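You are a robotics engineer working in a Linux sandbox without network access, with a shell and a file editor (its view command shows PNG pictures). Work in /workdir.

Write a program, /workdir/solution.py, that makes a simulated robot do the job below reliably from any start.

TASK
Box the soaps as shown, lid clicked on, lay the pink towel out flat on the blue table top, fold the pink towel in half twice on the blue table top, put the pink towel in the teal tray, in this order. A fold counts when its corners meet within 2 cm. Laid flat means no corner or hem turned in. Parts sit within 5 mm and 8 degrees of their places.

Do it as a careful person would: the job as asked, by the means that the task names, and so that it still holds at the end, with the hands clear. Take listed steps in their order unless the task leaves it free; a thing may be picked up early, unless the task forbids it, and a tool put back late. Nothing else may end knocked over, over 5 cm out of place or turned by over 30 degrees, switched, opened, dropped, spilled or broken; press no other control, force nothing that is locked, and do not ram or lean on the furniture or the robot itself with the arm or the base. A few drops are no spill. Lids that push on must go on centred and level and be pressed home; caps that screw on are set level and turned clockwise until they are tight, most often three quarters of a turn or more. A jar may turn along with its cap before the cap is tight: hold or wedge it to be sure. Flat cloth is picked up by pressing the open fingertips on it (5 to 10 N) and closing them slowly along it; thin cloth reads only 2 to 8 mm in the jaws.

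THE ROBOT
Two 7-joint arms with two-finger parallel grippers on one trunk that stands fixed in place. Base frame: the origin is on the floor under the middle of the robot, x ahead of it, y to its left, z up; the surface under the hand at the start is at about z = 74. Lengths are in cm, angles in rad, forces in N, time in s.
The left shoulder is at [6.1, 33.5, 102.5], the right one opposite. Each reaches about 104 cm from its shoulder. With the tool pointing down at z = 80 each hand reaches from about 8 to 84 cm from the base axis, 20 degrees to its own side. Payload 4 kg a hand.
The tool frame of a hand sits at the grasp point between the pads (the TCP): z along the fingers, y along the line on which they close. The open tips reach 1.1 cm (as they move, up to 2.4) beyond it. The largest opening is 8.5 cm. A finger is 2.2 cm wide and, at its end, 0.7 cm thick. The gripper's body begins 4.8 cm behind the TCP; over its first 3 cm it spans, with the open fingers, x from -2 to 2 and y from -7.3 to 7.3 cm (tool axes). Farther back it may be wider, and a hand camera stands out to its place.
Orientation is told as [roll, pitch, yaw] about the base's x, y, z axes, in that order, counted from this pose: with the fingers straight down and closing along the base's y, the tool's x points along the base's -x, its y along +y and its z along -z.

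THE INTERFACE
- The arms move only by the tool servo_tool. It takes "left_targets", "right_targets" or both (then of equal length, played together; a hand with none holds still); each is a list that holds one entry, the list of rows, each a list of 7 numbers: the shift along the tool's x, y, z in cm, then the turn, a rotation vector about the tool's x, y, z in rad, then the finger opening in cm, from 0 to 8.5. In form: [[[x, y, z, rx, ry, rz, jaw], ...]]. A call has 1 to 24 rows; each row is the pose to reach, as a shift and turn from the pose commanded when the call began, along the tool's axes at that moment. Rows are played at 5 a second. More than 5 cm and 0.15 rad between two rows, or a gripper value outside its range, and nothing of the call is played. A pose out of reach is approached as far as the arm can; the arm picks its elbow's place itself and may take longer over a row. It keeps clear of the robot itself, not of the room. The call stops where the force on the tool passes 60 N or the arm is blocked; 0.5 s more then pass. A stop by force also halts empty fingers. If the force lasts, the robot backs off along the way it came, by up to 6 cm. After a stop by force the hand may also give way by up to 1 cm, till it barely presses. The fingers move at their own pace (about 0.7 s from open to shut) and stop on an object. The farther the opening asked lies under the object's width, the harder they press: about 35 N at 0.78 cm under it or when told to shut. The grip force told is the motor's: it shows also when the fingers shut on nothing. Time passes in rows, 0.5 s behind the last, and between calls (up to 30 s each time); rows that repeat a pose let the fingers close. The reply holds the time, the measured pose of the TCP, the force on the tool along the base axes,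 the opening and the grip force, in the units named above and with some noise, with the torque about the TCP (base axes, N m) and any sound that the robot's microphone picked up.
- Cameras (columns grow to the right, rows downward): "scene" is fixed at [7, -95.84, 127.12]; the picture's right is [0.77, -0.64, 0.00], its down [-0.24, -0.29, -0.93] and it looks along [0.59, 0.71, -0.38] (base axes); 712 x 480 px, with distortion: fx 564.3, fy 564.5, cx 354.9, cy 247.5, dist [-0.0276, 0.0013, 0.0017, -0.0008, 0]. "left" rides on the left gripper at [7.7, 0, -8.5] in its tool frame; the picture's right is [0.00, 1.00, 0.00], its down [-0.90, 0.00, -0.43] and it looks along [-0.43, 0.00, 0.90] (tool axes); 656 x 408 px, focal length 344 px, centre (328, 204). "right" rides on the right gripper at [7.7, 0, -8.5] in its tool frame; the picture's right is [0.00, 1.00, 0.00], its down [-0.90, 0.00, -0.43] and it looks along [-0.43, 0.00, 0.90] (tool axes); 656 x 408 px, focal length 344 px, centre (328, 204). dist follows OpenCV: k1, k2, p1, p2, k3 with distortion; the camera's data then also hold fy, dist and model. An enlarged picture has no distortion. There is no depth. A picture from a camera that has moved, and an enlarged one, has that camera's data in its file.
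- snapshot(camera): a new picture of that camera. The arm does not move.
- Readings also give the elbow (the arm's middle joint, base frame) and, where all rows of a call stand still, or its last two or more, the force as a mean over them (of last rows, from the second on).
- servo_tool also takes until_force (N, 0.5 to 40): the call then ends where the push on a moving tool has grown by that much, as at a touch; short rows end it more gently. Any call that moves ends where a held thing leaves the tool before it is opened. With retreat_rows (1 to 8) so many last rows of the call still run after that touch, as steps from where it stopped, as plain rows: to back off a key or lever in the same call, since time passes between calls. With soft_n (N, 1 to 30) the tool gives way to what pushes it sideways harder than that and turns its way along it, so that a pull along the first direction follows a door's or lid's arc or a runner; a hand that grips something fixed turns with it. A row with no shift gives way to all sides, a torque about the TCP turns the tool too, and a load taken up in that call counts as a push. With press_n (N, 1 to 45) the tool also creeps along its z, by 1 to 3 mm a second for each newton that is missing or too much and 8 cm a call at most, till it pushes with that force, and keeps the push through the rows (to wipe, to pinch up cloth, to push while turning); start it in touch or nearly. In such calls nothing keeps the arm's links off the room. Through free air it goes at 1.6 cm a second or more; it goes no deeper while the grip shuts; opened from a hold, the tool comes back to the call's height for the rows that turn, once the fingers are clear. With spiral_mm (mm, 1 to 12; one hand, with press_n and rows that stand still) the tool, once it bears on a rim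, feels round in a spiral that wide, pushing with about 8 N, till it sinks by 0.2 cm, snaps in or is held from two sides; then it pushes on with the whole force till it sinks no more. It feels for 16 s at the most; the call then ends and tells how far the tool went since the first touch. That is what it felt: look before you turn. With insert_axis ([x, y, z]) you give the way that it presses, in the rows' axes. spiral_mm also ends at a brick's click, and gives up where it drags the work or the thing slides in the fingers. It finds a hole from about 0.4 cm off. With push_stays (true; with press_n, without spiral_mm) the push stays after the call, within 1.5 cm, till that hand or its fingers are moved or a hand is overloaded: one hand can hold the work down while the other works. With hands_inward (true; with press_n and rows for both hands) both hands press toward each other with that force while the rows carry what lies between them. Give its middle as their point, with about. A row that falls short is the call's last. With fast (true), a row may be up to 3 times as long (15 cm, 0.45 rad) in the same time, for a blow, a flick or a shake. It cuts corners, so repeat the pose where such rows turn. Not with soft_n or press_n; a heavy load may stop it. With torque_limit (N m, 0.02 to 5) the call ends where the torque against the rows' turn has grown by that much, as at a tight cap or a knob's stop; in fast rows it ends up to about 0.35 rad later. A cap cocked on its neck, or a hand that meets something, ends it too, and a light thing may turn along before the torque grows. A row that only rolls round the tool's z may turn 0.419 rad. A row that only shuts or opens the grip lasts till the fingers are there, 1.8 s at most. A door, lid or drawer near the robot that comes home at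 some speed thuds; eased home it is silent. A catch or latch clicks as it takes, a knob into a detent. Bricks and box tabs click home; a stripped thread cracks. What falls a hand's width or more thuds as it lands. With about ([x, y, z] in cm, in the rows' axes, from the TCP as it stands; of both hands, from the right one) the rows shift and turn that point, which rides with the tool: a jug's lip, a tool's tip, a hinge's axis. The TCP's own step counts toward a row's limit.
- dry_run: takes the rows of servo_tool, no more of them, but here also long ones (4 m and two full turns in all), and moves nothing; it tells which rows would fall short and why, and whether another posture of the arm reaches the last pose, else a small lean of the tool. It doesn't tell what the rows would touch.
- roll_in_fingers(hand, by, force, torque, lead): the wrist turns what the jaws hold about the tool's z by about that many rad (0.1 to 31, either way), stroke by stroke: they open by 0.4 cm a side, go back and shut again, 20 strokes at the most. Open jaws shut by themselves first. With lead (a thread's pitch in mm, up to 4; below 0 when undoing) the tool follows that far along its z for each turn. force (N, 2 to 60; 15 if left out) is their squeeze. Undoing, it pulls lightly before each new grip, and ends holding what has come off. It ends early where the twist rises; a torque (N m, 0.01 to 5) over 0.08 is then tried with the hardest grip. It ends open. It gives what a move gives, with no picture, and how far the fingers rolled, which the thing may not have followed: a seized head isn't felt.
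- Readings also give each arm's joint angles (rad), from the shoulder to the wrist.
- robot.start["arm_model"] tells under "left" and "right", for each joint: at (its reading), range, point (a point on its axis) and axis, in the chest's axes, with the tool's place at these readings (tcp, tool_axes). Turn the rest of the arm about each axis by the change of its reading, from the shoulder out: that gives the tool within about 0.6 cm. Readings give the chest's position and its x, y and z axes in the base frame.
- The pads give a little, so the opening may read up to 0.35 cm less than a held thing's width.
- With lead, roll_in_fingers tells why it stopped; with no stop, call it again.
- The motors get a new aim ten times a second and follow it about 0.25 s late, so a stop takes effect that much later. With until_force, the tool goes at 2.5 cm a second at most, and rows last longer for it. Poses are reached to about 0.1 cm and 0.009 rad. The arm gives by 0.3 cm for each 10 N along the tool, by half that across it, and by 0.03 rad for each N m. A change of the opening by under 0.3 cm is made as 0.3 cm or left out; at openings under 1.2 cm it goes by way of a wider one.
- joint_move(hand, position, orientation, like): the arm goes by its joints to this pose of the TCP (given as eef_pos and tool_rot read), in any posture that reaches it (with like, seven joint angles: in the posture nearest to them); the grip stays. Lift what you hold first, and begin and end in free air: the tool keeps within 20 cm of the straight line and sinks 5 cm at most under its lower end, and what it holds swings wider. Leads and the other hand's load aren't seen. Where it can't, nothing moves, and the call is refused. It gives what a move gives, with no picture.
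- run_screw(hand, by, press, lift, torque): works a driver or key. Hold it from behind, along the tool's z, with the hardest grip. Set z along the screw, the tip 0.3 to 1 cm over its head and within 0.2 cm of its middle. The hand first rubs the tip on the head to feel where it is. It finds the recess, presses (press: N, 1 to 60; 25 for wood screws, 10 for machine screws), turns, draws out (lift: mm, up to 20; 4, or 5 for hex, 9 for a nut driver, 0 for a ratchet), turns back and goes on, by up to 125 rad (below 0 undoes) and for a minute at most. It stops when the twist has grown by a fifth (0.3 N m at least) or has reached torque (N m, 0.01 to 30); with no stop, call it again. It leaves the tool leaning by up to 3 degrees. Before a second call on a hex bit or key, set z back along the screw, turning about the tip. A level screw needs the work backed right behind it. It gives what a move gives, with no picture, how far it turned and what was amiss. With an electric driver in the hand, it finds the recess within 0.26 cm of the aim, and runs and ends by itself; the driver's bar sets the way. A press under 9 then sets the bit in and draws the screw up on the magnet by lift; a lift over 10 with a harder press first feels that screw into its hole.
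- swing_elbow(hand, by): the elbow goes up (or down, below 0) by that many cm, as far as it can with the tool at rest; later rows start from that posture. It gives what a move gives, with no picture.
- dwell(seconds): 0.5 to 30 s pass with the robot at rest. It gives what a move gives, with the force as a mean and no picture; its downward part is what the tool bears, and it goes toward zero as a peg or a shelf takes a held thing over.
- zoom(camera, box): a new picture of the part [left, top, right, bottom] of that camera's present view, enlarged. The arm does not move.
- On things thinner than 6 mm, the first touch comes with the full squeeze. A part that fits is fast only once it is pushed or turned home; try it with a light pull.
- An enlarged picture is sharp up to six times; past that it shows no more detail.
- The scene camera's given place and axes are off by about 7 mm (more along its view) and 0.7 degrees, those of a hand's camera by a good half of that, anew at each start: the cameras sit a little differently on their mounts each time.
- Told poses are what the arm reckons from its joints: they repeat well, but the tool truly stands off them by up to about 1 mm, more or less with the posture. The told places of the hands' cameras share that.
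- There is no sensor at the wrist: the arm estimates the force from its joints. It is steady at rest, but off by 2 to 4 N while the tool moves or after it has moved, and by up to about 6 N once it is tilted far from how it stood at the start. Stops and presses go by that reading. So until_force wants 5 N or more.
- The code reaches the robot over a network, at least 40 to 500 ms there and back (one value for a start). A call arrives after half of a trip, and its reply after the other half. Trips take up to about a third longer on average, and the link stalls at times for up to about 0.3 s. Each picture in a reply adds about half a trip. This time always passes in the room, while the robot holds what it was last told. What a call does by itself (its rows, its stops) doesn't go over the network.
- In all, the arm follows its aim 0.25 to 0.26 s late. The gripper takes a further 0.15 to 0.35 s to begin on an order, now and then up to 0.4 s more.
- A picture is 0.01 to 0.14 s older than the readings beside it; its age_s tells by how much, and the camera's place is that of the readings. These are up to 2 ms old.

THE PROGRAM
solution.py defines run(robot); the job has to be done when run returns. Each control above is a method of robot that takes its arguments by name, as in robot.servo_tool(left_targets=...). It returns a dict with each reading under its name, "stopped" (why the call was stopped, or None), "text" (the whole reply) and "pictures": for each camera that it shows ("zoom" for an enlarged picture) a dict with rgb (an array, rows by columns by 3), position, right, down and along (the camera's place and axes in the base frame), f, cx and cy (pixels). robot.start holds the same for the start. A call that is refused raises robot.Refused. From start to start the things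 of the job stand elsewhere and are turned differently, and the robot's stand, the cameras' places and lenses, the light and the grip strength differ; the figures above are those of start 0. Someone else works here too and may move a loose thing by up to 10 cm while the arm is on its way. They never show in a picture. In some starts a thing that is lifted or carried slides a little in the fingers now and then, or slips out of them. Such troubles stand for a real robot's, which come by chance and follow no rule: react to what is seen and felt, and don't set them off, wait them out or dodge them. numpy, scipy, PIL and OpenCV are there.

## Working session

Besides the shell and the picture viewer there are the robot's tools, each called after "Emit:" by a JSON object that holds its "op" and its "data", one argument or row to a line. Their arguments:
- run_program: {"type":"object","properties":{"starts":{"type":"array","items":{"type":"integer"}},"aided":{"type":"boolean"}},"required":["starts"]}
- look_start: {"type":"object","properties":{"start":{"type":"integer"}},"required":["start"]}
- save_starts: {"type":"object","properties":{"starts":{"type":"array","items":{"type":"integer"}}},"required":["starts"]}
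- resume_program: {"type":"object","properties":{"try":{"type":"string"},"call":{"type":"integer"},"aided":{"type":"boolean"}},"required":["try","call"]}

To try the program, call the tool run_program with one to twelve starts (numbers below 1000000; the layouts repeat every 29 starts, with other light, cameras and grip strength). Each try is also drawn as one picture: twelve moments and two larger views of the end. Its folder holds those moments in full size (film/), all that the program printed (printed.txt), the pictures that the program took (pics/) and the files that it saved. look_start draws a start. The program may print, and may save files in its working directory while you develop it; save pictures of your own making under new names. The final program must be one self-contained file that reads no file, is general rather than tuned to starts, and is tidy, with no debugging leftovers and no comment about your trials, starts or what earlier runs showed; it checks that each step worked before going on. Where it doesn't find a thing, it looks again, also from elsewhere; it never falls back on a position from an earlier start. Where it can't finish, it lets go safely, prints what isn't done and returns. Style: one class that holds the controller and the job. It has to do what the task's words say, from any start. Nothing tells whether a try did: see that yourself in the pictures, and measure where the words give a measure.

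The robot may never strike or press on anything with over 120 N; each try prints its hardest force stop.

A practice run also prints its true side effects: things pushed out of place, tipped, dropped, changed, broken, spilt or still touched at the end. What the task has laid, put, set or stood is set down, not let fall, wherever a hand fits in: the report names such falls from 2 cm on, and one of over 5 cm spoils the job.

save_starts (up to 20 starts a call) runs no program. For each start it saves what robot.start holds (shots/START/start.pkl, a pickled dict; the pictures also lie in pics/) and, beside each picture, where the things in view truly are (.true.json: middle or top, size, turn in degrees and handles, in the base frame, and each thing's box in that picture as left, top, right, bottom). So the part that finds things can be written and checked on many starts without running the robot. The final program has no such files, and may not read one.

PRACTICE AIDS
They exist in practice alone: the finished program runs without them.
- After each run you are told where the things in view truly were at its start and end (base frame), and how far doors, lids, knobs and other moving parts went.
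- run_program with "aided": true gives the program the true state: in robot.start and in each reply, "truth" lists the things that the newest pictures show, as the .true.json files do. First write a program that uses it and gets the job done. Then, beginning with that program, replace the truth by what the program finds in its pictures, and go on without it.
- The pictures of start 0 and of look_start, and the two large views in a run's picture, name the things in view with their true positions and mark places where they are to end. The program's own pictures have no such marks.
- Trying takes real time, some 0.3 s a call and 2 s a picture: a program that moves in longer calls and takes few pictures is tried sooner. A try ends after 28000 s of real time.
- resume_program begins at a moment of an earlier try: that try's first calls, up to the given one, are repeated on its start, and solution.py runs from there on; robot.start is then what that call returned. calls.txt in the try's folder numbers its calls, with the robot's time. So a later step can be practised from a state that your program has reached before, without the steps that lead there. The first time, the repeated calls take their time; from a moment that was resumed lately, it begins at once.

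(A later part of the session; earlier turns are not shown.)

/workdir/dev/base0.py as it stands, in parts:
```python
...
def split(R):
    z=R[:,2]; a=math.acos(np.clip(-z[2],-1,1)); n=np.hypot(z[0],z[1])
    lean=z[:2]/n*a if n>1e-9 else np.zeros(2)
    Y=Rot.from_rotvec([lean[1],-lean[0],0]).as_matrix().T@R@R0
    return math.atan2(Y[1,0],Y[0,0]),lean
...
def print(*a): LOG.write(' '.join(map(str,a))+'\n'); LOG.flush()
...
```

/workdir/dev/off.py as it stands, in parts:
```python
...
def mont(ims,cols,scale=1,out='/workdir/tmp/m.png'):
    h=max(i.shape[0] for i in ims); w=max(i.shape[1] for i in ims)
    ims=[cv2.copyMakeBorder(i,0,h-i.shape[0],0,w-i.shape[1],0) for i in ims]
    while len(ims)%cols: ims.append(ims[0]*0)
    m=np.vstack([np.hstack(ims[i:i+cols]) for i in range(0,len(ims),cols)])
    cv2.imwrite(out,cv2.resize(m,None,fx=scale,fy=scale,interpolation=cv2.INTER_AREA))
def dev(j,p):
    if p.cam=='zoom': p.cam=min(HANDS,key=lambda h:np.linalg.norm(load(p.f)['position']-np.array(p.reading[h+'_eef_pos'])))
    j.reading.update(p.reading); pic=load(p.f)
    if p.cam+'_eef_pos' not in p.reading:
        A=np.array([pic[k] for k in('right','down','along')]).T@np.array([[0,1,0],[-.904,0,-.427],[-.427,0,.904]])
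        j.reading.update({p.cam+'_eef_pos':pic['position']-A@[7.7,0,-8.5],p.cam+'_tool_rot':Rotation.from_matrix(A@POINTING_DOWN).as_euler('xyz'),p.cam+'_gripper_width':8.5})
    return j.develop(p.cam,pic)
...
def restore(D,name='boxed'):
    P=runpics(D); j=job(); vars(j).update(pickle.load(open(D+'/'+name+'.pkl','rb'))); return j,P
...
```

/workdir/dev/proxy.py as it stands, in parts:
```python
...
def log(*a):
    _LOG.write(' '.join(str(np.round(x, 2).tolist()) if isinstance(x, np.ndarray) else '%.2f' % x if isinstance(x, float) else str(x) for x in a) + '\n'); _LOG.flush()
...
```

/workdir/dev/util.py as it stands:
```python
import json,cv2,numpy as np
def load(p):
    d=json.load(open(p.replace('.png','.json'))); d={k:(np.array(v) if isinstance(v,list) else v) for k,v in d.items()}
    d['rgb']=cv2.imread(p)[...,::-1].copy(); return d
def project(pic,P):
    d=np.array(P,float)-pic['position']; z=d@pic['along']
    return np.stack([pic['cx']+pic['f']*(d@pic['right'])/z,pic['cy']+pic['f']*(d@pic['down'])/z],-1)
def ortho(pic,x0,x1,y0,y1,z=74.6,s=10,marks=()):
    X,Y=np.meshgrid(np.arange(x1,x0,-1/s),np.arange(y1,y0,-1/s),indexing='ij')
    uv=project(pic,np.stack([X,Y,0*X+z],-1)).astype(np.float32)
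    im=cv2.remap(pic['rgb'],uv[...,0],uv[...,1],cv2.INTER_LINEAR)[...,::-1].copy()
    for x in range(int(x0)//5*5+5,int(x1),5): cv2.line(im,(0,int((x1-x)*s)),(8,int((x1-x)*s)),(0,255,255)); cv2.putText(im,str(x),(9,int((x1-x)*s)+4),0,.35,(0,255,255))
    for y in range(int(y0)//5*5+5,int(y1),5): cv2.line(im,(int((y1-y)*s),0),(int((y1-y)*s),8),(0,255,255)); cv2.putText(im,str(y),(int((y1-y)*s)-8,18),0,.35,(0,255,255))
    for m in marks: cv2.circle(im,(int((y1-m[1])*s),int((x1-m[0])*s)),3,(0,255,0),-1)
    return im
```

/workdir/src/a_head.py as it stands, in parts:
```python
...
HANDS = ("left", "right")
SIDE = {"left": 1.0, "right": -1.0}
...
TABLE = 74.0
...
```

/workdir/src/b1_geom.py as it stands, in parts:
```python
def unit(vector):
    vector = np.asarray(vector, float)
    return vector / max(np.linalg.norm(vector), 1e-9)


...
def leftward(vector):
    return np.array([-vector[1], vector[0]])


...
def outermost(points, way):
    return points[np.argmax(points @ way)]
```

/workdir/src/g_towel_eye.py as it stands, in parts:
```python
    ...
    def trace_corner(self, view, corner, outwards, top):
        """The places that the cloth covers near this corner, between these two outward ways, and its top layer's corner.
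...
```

```bash
cd /workdir && for d in runs/053* runs/054* runs/055*; do grep -H "^HALF" $d/log.txt | sed 's/runs.//; s/.log.txt:HALF//; s/gaps.*L,R//'; done | awk '{print}' | sort -t'[' -k4 | head -60
```

```text
055_start63 True  [[-0.1,-1.1],[-0.1,-0.2]] crept [[0.2,-0.0],[0.5,-0.1]]
054_start14 True  [[-0.7,-1.0],[-0.1,-0.9]] crept [[0.5,0.3],[0.6,-0.3]]
054_start6 True  [[-0.5,-0.7],[-0.1,0.0]] crept [[-0.4,0.0],[0.4,-0.0]]
054_start7 True  [[-0.4,-1.5],[-0.2,-0.1]] crept [[-0.3,-0.2],[0.3,-0.2]]
055_start68 True  [[-0.7,-0.5],[-0.2,-0.3]] crept [[-0.2,-0.0],[0.0,-0.2]]
055_start13 True  [[-0.0,-1.0],[-0.2,-0.4]] crept [[0.4,0.3],[-0.2,0.1]]
053_start10 True  [[-0.7,-1.3],[-0.2,0.1]] crept [[0.3,-0.1],[0.4,-0.3]]
055_start58 True  [[-0.2,-1.4],[-0.2,0.2]] crept [[0.8,0.3],[0.0,0.0]]
055_start15 True  [[-0.6,-1.2],[-0.3,-0.0]] crept [[0.5,0.3],[0.1,-0.3]]
055_start65 True  [[-0.6,-1.0],[-0.3,-0.3]] crept [[-0.1,-0.2],[0.6,-0.3]]
055_start60 True  [[-0.3,-1.1],[-0.3,-0.3]] crept [[0.3,0.4],[-0.4,0.2]]
054_start8 True  [[-0.6,-0.7],[-0.3,-0.4]] crept [[0.1,0.4],[0.6,-0.0]]
055_start61 True  [[0.5,-1.1],[-0.3,0.0]] crept [[-0.7,0.4],[-0.5,0.2]]
054_start31 True  [[-0.2,-1.4],[-0.4,0.0]] crept [[0.2,0.3],[-0.3,0.0]]
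055_start15 True  [[-1.0,-0.9],[-0.4,0.0]] crept [[0.6,0.2],[0.5,0.1]]
054_start15 True  [[0.1,-0.9],[-0.8,0.0]] crept [[0.6,-0.5],[1.3,-0.7]]
055_start58 True  [[-0.3,-1.1],[-1.2,-0.1]] crept [[0.2,-0.8],[1.1,-0.2]]
055_start67 True  [[-0.0,-1.1],[-1.2,-0.6]] crept [[0.5,-0.4],[1.4,-0.3]]
055_start63 True  [[-0.6,-0.8],[-1.3,-0.3]] crept [[0.1,-0.4],[0.9,0.1]]
055_start15 True  [[-0.0,-1.1],[-1.5,-0.2]] crept [[0.4,-0.1],[0.9,0.2]]
054_start15 False  [[-0.2,-1.0],[-2.1,0.6]] crept [[-0.2,0.1],[0.0,0.0]]
054_start5 True  [[-0.3,-0.6],[0.1,-0.1]] crept [[-0.2,-0.1],[0.2,0.0]]
055_start70 True  [[-1.5,-0.7],[0.1,-0.2]] crept [[2.2,0.5],[-0.1,0.2]]
055_start61 True  [[-0.3,-1.0],[0.1,0.1]] crept [[0.1,0.5],[0.0,0.0]]
055_start70 True  [[-0.3,-1.5],[0.1,0.3]] crept [[-0.1,-0.1],[0.0,-0.3]]
053_start6 False  [[-0.7,-1.5],[0.2,-0.0]] crept [[-0.6,-0.1],[0.1,-0.0]]
054_start4 True  [[-0.5,-1.1],[0.2,-0.3]] crept [[0.0,0.3],[0.4,-0.0]]
055_start66 True  [[-0.7,-1.1],[0.2,-0.4]] crept [[-0.3,0.1],[0.2,-0.1]]
053_start12 True  [[-0.6,-1.5],[0.3,-0.1]] crept [[-0.7,-0.1],[0.6,-0.2]]
054_start8 False  [[-0.4,-1.3],[0.3,-0.1]] crept [[0.1,0.1],[0.2,0.2]]
055_start30 True  [[-0.4,-1.0],[0.3,-0.2]] crept [[0.2,0.3],[0.3,0.3]]
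055_start67 True  [[0.6,-0.8],[0.3,-0.2]] crept [[0.6,0.3],[0.3,-0.0]]
054_start11 True  [[-0.3,-0.9],[0.3,0.0]] crept [[0.2,-0.1],[0.6,-0.2]]
054_start14 False  [[0.2,-1.5],[0.4,-0.3]] crept [[-0.9,-0.7],[0.6,-0.7]]
053_start4 False  [[-0.5,-1.7],[0.5,-0.2]] crept [[-0.1,0.1],[0.7,-0.2]]
053_start9 True  [[0.4,-1.5],[0.5,-0.2]] crept [[0.5,0.2],[0.3,-0.2]]
055_start67 True  [[-0.3,-1.2],[0.6,-0.1]] crept [[-0.4,-0.1],[0.3,0.1]]
055_start13 True  [[0.2,-1.2],[0.7,-0.1]] crept [[0.5,0.5],[0.3,0.0]]
055_start66 False  [[-0.1,-1.5],[0.9,-0.6]] crept [[-1.7,0.5],[-1.0,0.6]]
053_start0 True  [[-0.5,-1.5],[1.0,0.4]] crept [[0.4,0.3],[0.1,-0.4]]
054_start12 True  [[-0.9,-1.0],[1.1,-0.1]] crept [[0.5,0.0],[0.3,-0.2]]
053_start5 False  [[29.6,-1.0],[27.4,-0.3]] crept [[0.4,0.3],[-0.1,0.3]]
```

```bash
cd /workdir && cat > tmp/tc.py <<'E'
exec(open('/workdir/dev/off.py').read())
ims=[]
for D in ('055_start58','055_start67','055_start63','055_start15','055_start70','055_start60'):
    D='/workdir/runs/'+D; n=int([l for l in open(D+'/log.txt') if l.startswith('DUMP flat1')][0].split()[-1])
    j,P=restore(D,'flat1'); print(D)
    for p in [p for p in P if n<=p.n<n+24]:
        t=[t for t in p.truth or [] if t['name']=='pink towel']
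        print('  ',p.n-n,p.cam,t and t[0]['own_corners'])
    ims+=[cv2.imread(p.f) for p in [p for p in P if n<p.n<n+24 and p.cam=='right'][:1]]
mont(ims,3,0.7)
E
python3 tmp/tc.py
```

```text
/workdir/runs/055_start58
   0 left [[41.3, 23.5, 74.3], [41.1, -14.0, 74.8], [70.7, -14.7, 74.3], [70.6, 23.2, 74.3]]
   10 left [[41.7, 22.8, 74.3], [42.7, -14.7, 74.8], [50.4, -14.4, 83.0], [50.6, 23.0, 83.6]]
   11 right [[41.7, 22.8, 74.3], [42.7, -14.7, 74.8], [50.4, -14.4, 82.9], [50.6, 22.9, 83.6]]
   18 left [[41.5, 22.7, 74.3], [42.2, -14.2, 74.3], [41.0, -14.3, 74.7], [41.2, 21.6, 75.9]]
   19 zoom [[41.5, 22.7, 74.3], [42.2, -14.2, 74.3], [41.0, -14.3, 74.7], [41.2, 21.6, 75.9]]
   21 right [[41.5, 22.7, 74.3], [42.2, -14.2, 74.3], [41.0, -14.3, 74.7], [41.2, 21.6, 75.9]]
   22 zoom [[41.5, 22.7, 74.3], [42.2, -14.2, 74.3], [41.0, -14.3, 74.7], [41.2, 21.6, 75.9]]
/workdir/runs/055_start67
   0 left [[32.7, 23.0, 74.3], [33.4, -14.0, 74.8], [62.3, -14.2, 74.4], [62.4, 23.4, 74.3]]
   10 left [[33.4, 22.8, 74.3], [35.1, -14.7, 74.9], [42.8, -14.5, 83.2], [42.0, 22.8, 83.2]]
   11 right [[33.4, 22.8, 74.3], [35.1, -14.7, 74.9], [42.8, -14.5, 83.2], [42.0, 22.8, 83.2]]
   19 left [[33.2, 22.6, 74.3], [34.8, -14.3, 74.5], [33.6, -14.9, 75.3], [33.2, 21.5, 75.1]]
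   20 zoom [[33.2, 22.6, 74.3], [34.8, -14.3, 74.5], [33.6, -14.9, 75.3], [33.2, 21.5, 75.1]]
   23 right [[33.2, 22.6, 74.3], [34.8, -14.3, 74.5], [33.6, -14.9, 75.3], [33.2, 21.5, 75.1]]
/workdir/runs/055_start63
   0 left [[41.7, 23.9, 74.3], [40.9, -13.6, 74.7], [70.4, -14.8, 74.3], [71.2, 22.7, 75.0]]
   10 left [[42.1, 23.7, 74.3], [41.9, -13.9, 74.8], [50.4, -13.7, 83.2], [51.0, 22.8, 84.5]]
   11 right [[42.1, 23.7, 74.3], [41.9, -13.9, 74.8], [50.4, -13.7, 83.1], [51.0, 22.8, 84.5]]
   18 left [[41.8, 23.5, 74.3], [41.8, -13.5, 74.3], [40.5, -13.8, 74.9], [41.2, 22.7, 75.1]]
   19 zoom [[41.8, 23.5, 74.3], [41.8, -13.5, 74.3], [40.5, -13.8, 74.9], [41.2, 22.7, 75.1]]
   21 right [[41.8, 23.5, 74.3], [41.8, -13.5, 74.3], [40.5, -13.8, 74.9], [41.2, 22.7, 75.1]]
   22 zoom [[41.8, 23.5, 74.3], [41.8, -13.5, 74.3], [40.5, -13.8, 74.9], [41.2, 22.7, 75.1]]
/workdir/runs/055_start15
   0 left [[32.8, 21.7, 74.3], [33.8, -15.7, 74.8], [62.5, -15.3, 74.3], [62.7, 22.4, 74.3]]
   9 left [[33.5, 21.9, 74.3], [34.6, -15.7, 74.8], [42.8, -15.9, 83.0], [42.0, 21.5, 83.0]]
   10 right [[33.5, 21.9, 74.3], [34.6, -15.7, 74.8], [42.8, -15.9, 83.0], [42.0, 21.5, 83.0]]
   18 left [[33.2, 21.6, 74.3], [34.7, -15.5, 74.5], [33.2, -15.7, 75.3], [33.2, 20.5, 75.1]]
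   19 zoom [[33.2, 21.6, 74.3], [34.7, -15.5, 74.5], [33.2, -15.7, 75.3], [33.2, 20.5, 75.1]]
   21 right [[33.2, 21.6, 74.3], [34.7, -15.5, 74.5], [33.2, -15.7, 75.3], [33.2, 20.5, 75.1]]
   22 zoom [[33.2, 21.6, 74.3], [34.7, -15.5, 74.5], [33.2, -15.7, 75.3], [33.2, 20.5, 75.1]]
/workdir/runs/055_start70
   0 left [[69.4, 28.6, 74.3], [69.0, -9.2, 74.3], [39.6, -8.3, 74.3], [39.7, 28.7, 74.5]]
   9 left [[48.6, 28.3, 83.0], [48.7, -8.9, 83.6], [39.9, -8.1, 74.3], [41.7, 29.5, 74.5]]
   10 right [[48.6, 28.3, 83.0], [48.8, -8.9, 83.6], [39.9, -8.1, 74.3], [41.7, 29.5, 74.5]]
   17 left [[40.4, 28.5, 74.8], [39.6, -8.3, 75.5], [39.5, -8.1, 74.3], [41.9, 29.2, 74.4]]
   18 zoom [[40.4, 28.5, 74.8], [39.6, -8.3, 75.5], [39.5, -8.1, 74.3], [41.9, 29.2, 74.4]]
   21 right [[40.4, 28.5, 74.8], [39.6, -8.3, 75.5], [39.5, -8.1, 74.3], [41.9, 29.2, 74.4]]
   22 zoom [[40.4, 28.5, 74.8], [39.6, -8.3, 75.5], [39.5, -8.1, 74.3], [41.9, 29.2, 74.4]]
/workdir/runs/055_start60
   0 left [[32.6, 20.7, 74.3], [33.8, -16.5, 74.8], [62.7, -16.1, 74.3], [62.3, 21.4, 74.3]]
   10 left [[33.2, 21.0, 74.3], [34.0, -16.5, 74.8], [43.2, -16.7, 84.1], [42.0, 20.4, 83.7]]
   11 right [[33.2, 21.0, 74.3], [34.0, -16.5, 74.8], [43.2, -16.7, 84.1], [41.9, 20.4, 83.7]]
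   18 left [[32.9, 21.1, 74.3], [33.4, -16.3, 74.4], [33.1, -16.6, 75.0], [32.6, 20.0, 75.7]]
   19 zoom [[32.9, 21.1, 74.3], [33.4, -16.3, 74.4], [33.1, -16.6, 75.0], [32.6, 20.0, 75.7]]
   21 right [[32.9, 21.1, 74.3], [33.4, -16.3, 74.4], [33.1, -16.6, 75.0], [32.6, 20.0, 75.7]]
   22 zoom [[32.9, 21.1, 74.3], [33.4, -16.3, 74.4], [33.1, -16.6, 75.0], [32.6, 20.0, 75.7]]
```

View /workdir/tmp/m.png

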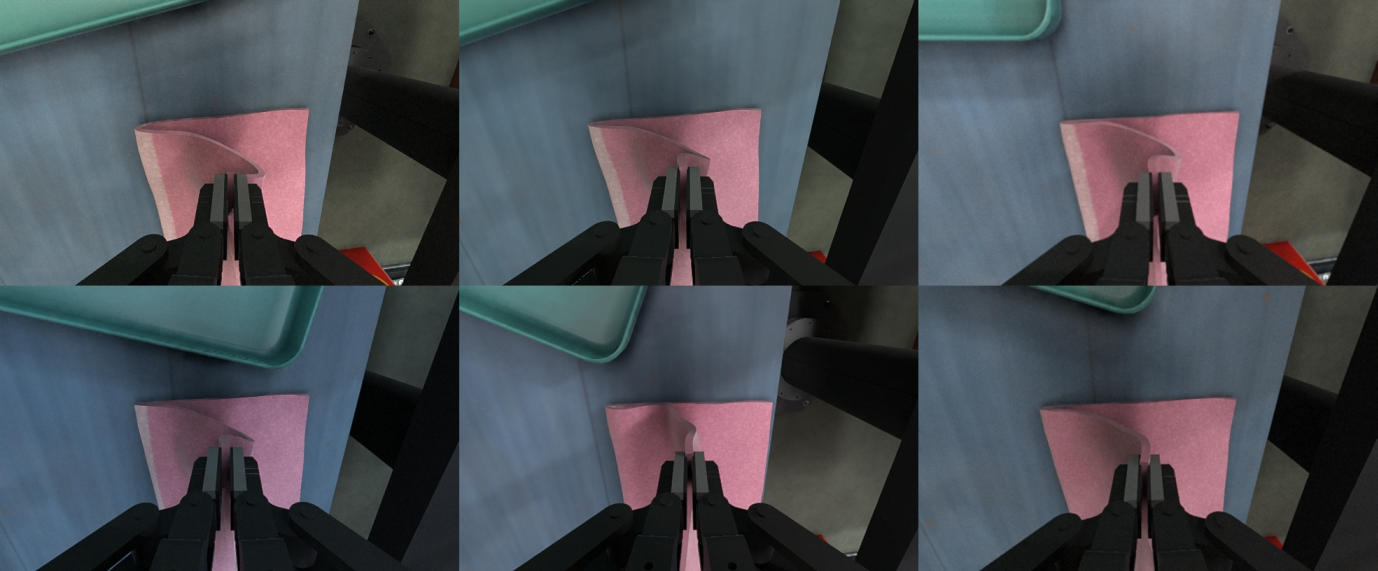

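```bash
cd /workdir && cat > tmp/creep.py <<'E'
exec(open('/workdir/dev/off.py').read())
import re
rows=[]
for D in sorted(glob.glob('/workdir/runs/05[345]*')):
    L=open(D+'/log.txt').read().split('\n')
    for i,l in enumerate(L):
        m=re.match(r'DUMP (flat\d+) call (\d+)',l)
        if not m: continue
        n=int(m[2]); q=[x for x in L[:i] if 'quadrangle' in x][-1]; corners=np.array(eval(re.search(r'corners=(\[\[.*?\]\])',q)[1]))
        h=[x for x in L[i:] if x.startswith('HALF')]
        if not h: continue
        off=np.array(eval(re.search(r'L,R (\S+)',h[0])[1]))
        if abs(off).max()>5: continue
        j,P=restore(D,m[1]); ps=[p for p in P if p.n>n][:2]
        along=unit(corners[1]-corners[0]); inwards=list(map(unit,corners[:2]-corners[[3,2]]))
        for k,(hand,p) in enumerate(zip(HANDS,ps)):
            assert p.cam==hand
            ow=np.array([-leftward(along),-SIDE[hand]*along]); v=dev(j,p)
            seen=outermost(j.trace_corner(v,corners[k],ow,TABLE+0.7)[0],ow.sum(0))
            rows.append((k,(corners[k]-seen)@inwards[k],off[k,0],p.reading[hand+'_gripper_width'],np.linalg.norm(corners[k]-corners[3-k]),(seen-corners[k])@along,off[k,1]))
R=np.array(rows); np.save('/workdir/tmp/creep.npy',R)
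for k in (0,1):
    r=R[R[:,0]==k]; r=r[np.argsort(r[:,1])]; print(k); print(' '.join('(%.1f %.1f w%.2f s%.1f)'%tuple(x[1:5]) for x in r))
E
python3 tmp/creep.py
```

```text
0
(-0.2 -0.7 w0.24 s29.2) (-0.2 0.5 w0.28 s29.0) (-0.0 -0.4 w0.37 s29.3) (-0.0 -0.5 w0.32 s29.8) (0.0 -0.6 w0.23 s29.5) (0.1 -0.6 w0.36 s29.7) (0.2 -0.3 w0.30 s29.7) (0.3 -0.5 w0.28 s29.6) (0.3 -0.2 w0.23 s29.8) (0.3 0.2 w0.28 s29.4) (0.4 -0.7 w0.35 s29.7) (0.4 -0.9 w0.27 s30.0) (0.4 -0.4 w0.35 s29.6) (0.4 -0.3 w0.29 s29.9) (0.4 -0.6 w0.23 s29.6) (0.4 -0.6 w0.28 s30.0) (0.5 -0.7 w0.27 s29.5) (0.5 0.4 w0.43 s30.1) (0.6 -0.1 w0.27 s30.0) (0.6 -0.3 w0.23 s30.2) (0.6 -0.6 w0.27 s29.9) (0.6 -0.3 w0.25 s29.5) (0.6 0.2 w0.27 s30.1) (0.6 -0.4 w0.40 s29.9) (0.7 -0.0 w0.44 s29.9) (0.7 -0.3 w0.28 s29.9) (0.7 -0.3 w0.33 s29.5) (0.7 -0.7 w0.29 s29.8) (0.7 -0.2 w0.24 s30.4) (0.7 0.6 w0.30 s30.0) (0.7 -0.5 w0.28 s30.0) (0.7 0.1 w0.28 s30.1) (0.8 -0.0 w0.30 s30.0) (0.8 -0.2 w0.36 s30.2) (0.8 -0.3 w0.24 s30.0) (0.9 -0.0 w0.23 s30.0) (0.9 -0.7 w0.25 s30.2) (0.9 -0.1 w0.28 s30.1) (0.9 -0.5 w0.28 s30.4) (1.0 -1.0 w0.39 s30.0) (2.5 -1.5 w0.32 s30.3)
1
(-0.7 -0.4 w0.29 s28.9) (-0.4 -0.3 w0.28 s29.1) (-0.4 -0.3 w0.27 s29.1) (-0.2 0.2 w0.32 s29.1) (0.1 0.3 w0.29 s29.4) (0.1 0.9 w0.28 s29.6) (0.2 0.1 w0.28 s30.0) (0.2 -0.2 w0.33 s29.3) (0.2 0.2 w0.40 s29.9) (0.2 0.3 w0.29 s29.8) (0.3 -0.3 w0.23 s29.7) (0.4 1.0 w0.31 s29.9) (0.5 0.1 w0.25 s29.9) (0.5 -0.2 w0.27 s29.4) (0.5 0.3 w0.30 s29.9) (0.5 0.6 w0.30 s29.9) (0.5 -0.4 w0.28 s29.8) (0.5 -0.2 w0.36 s30.0) (0.6 0.1 w0.29 s29.7) (0.6 -0.2 w0.31 s29.7) (0.6 0.5 w0.36 s29.9) (0.6 -0.3 w0.32 s30.2) (0.6 -0.2 w0.30 s29.8) (0.7 -0.1 w0.29 s29.8) (0.7 0.3 w0.27 s30.0) (0.7 -1.3 w0.27 s29.6) (0.7 0.5 w0.35 s29.8) (0.7 0.1 w0.36 s29.9) (0.7 -2.1 w0.44 s28.8) (0.7 0.3 w0.40 s29.9) (0.7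 0.4 w0.35 s30.0) (0.7 1.1 w0.20 s30.0) (0.8 -0.3 w0.36 s30.0) (0.8 0.7 w0.27 s29.9) (0.8 0.2 w0.28 s30.1) (0.8 -1.5 w0.39 s29.4) (0.9 -0.1 w0.28 s29.3) (0.9 -0.1 w0.27 s29.8) (1.0 -0.8 w0.32 s28.9) (1.5 -1.2 w0.33 s29.3) (1.7 -1.2 w0.32 s30.0)
```

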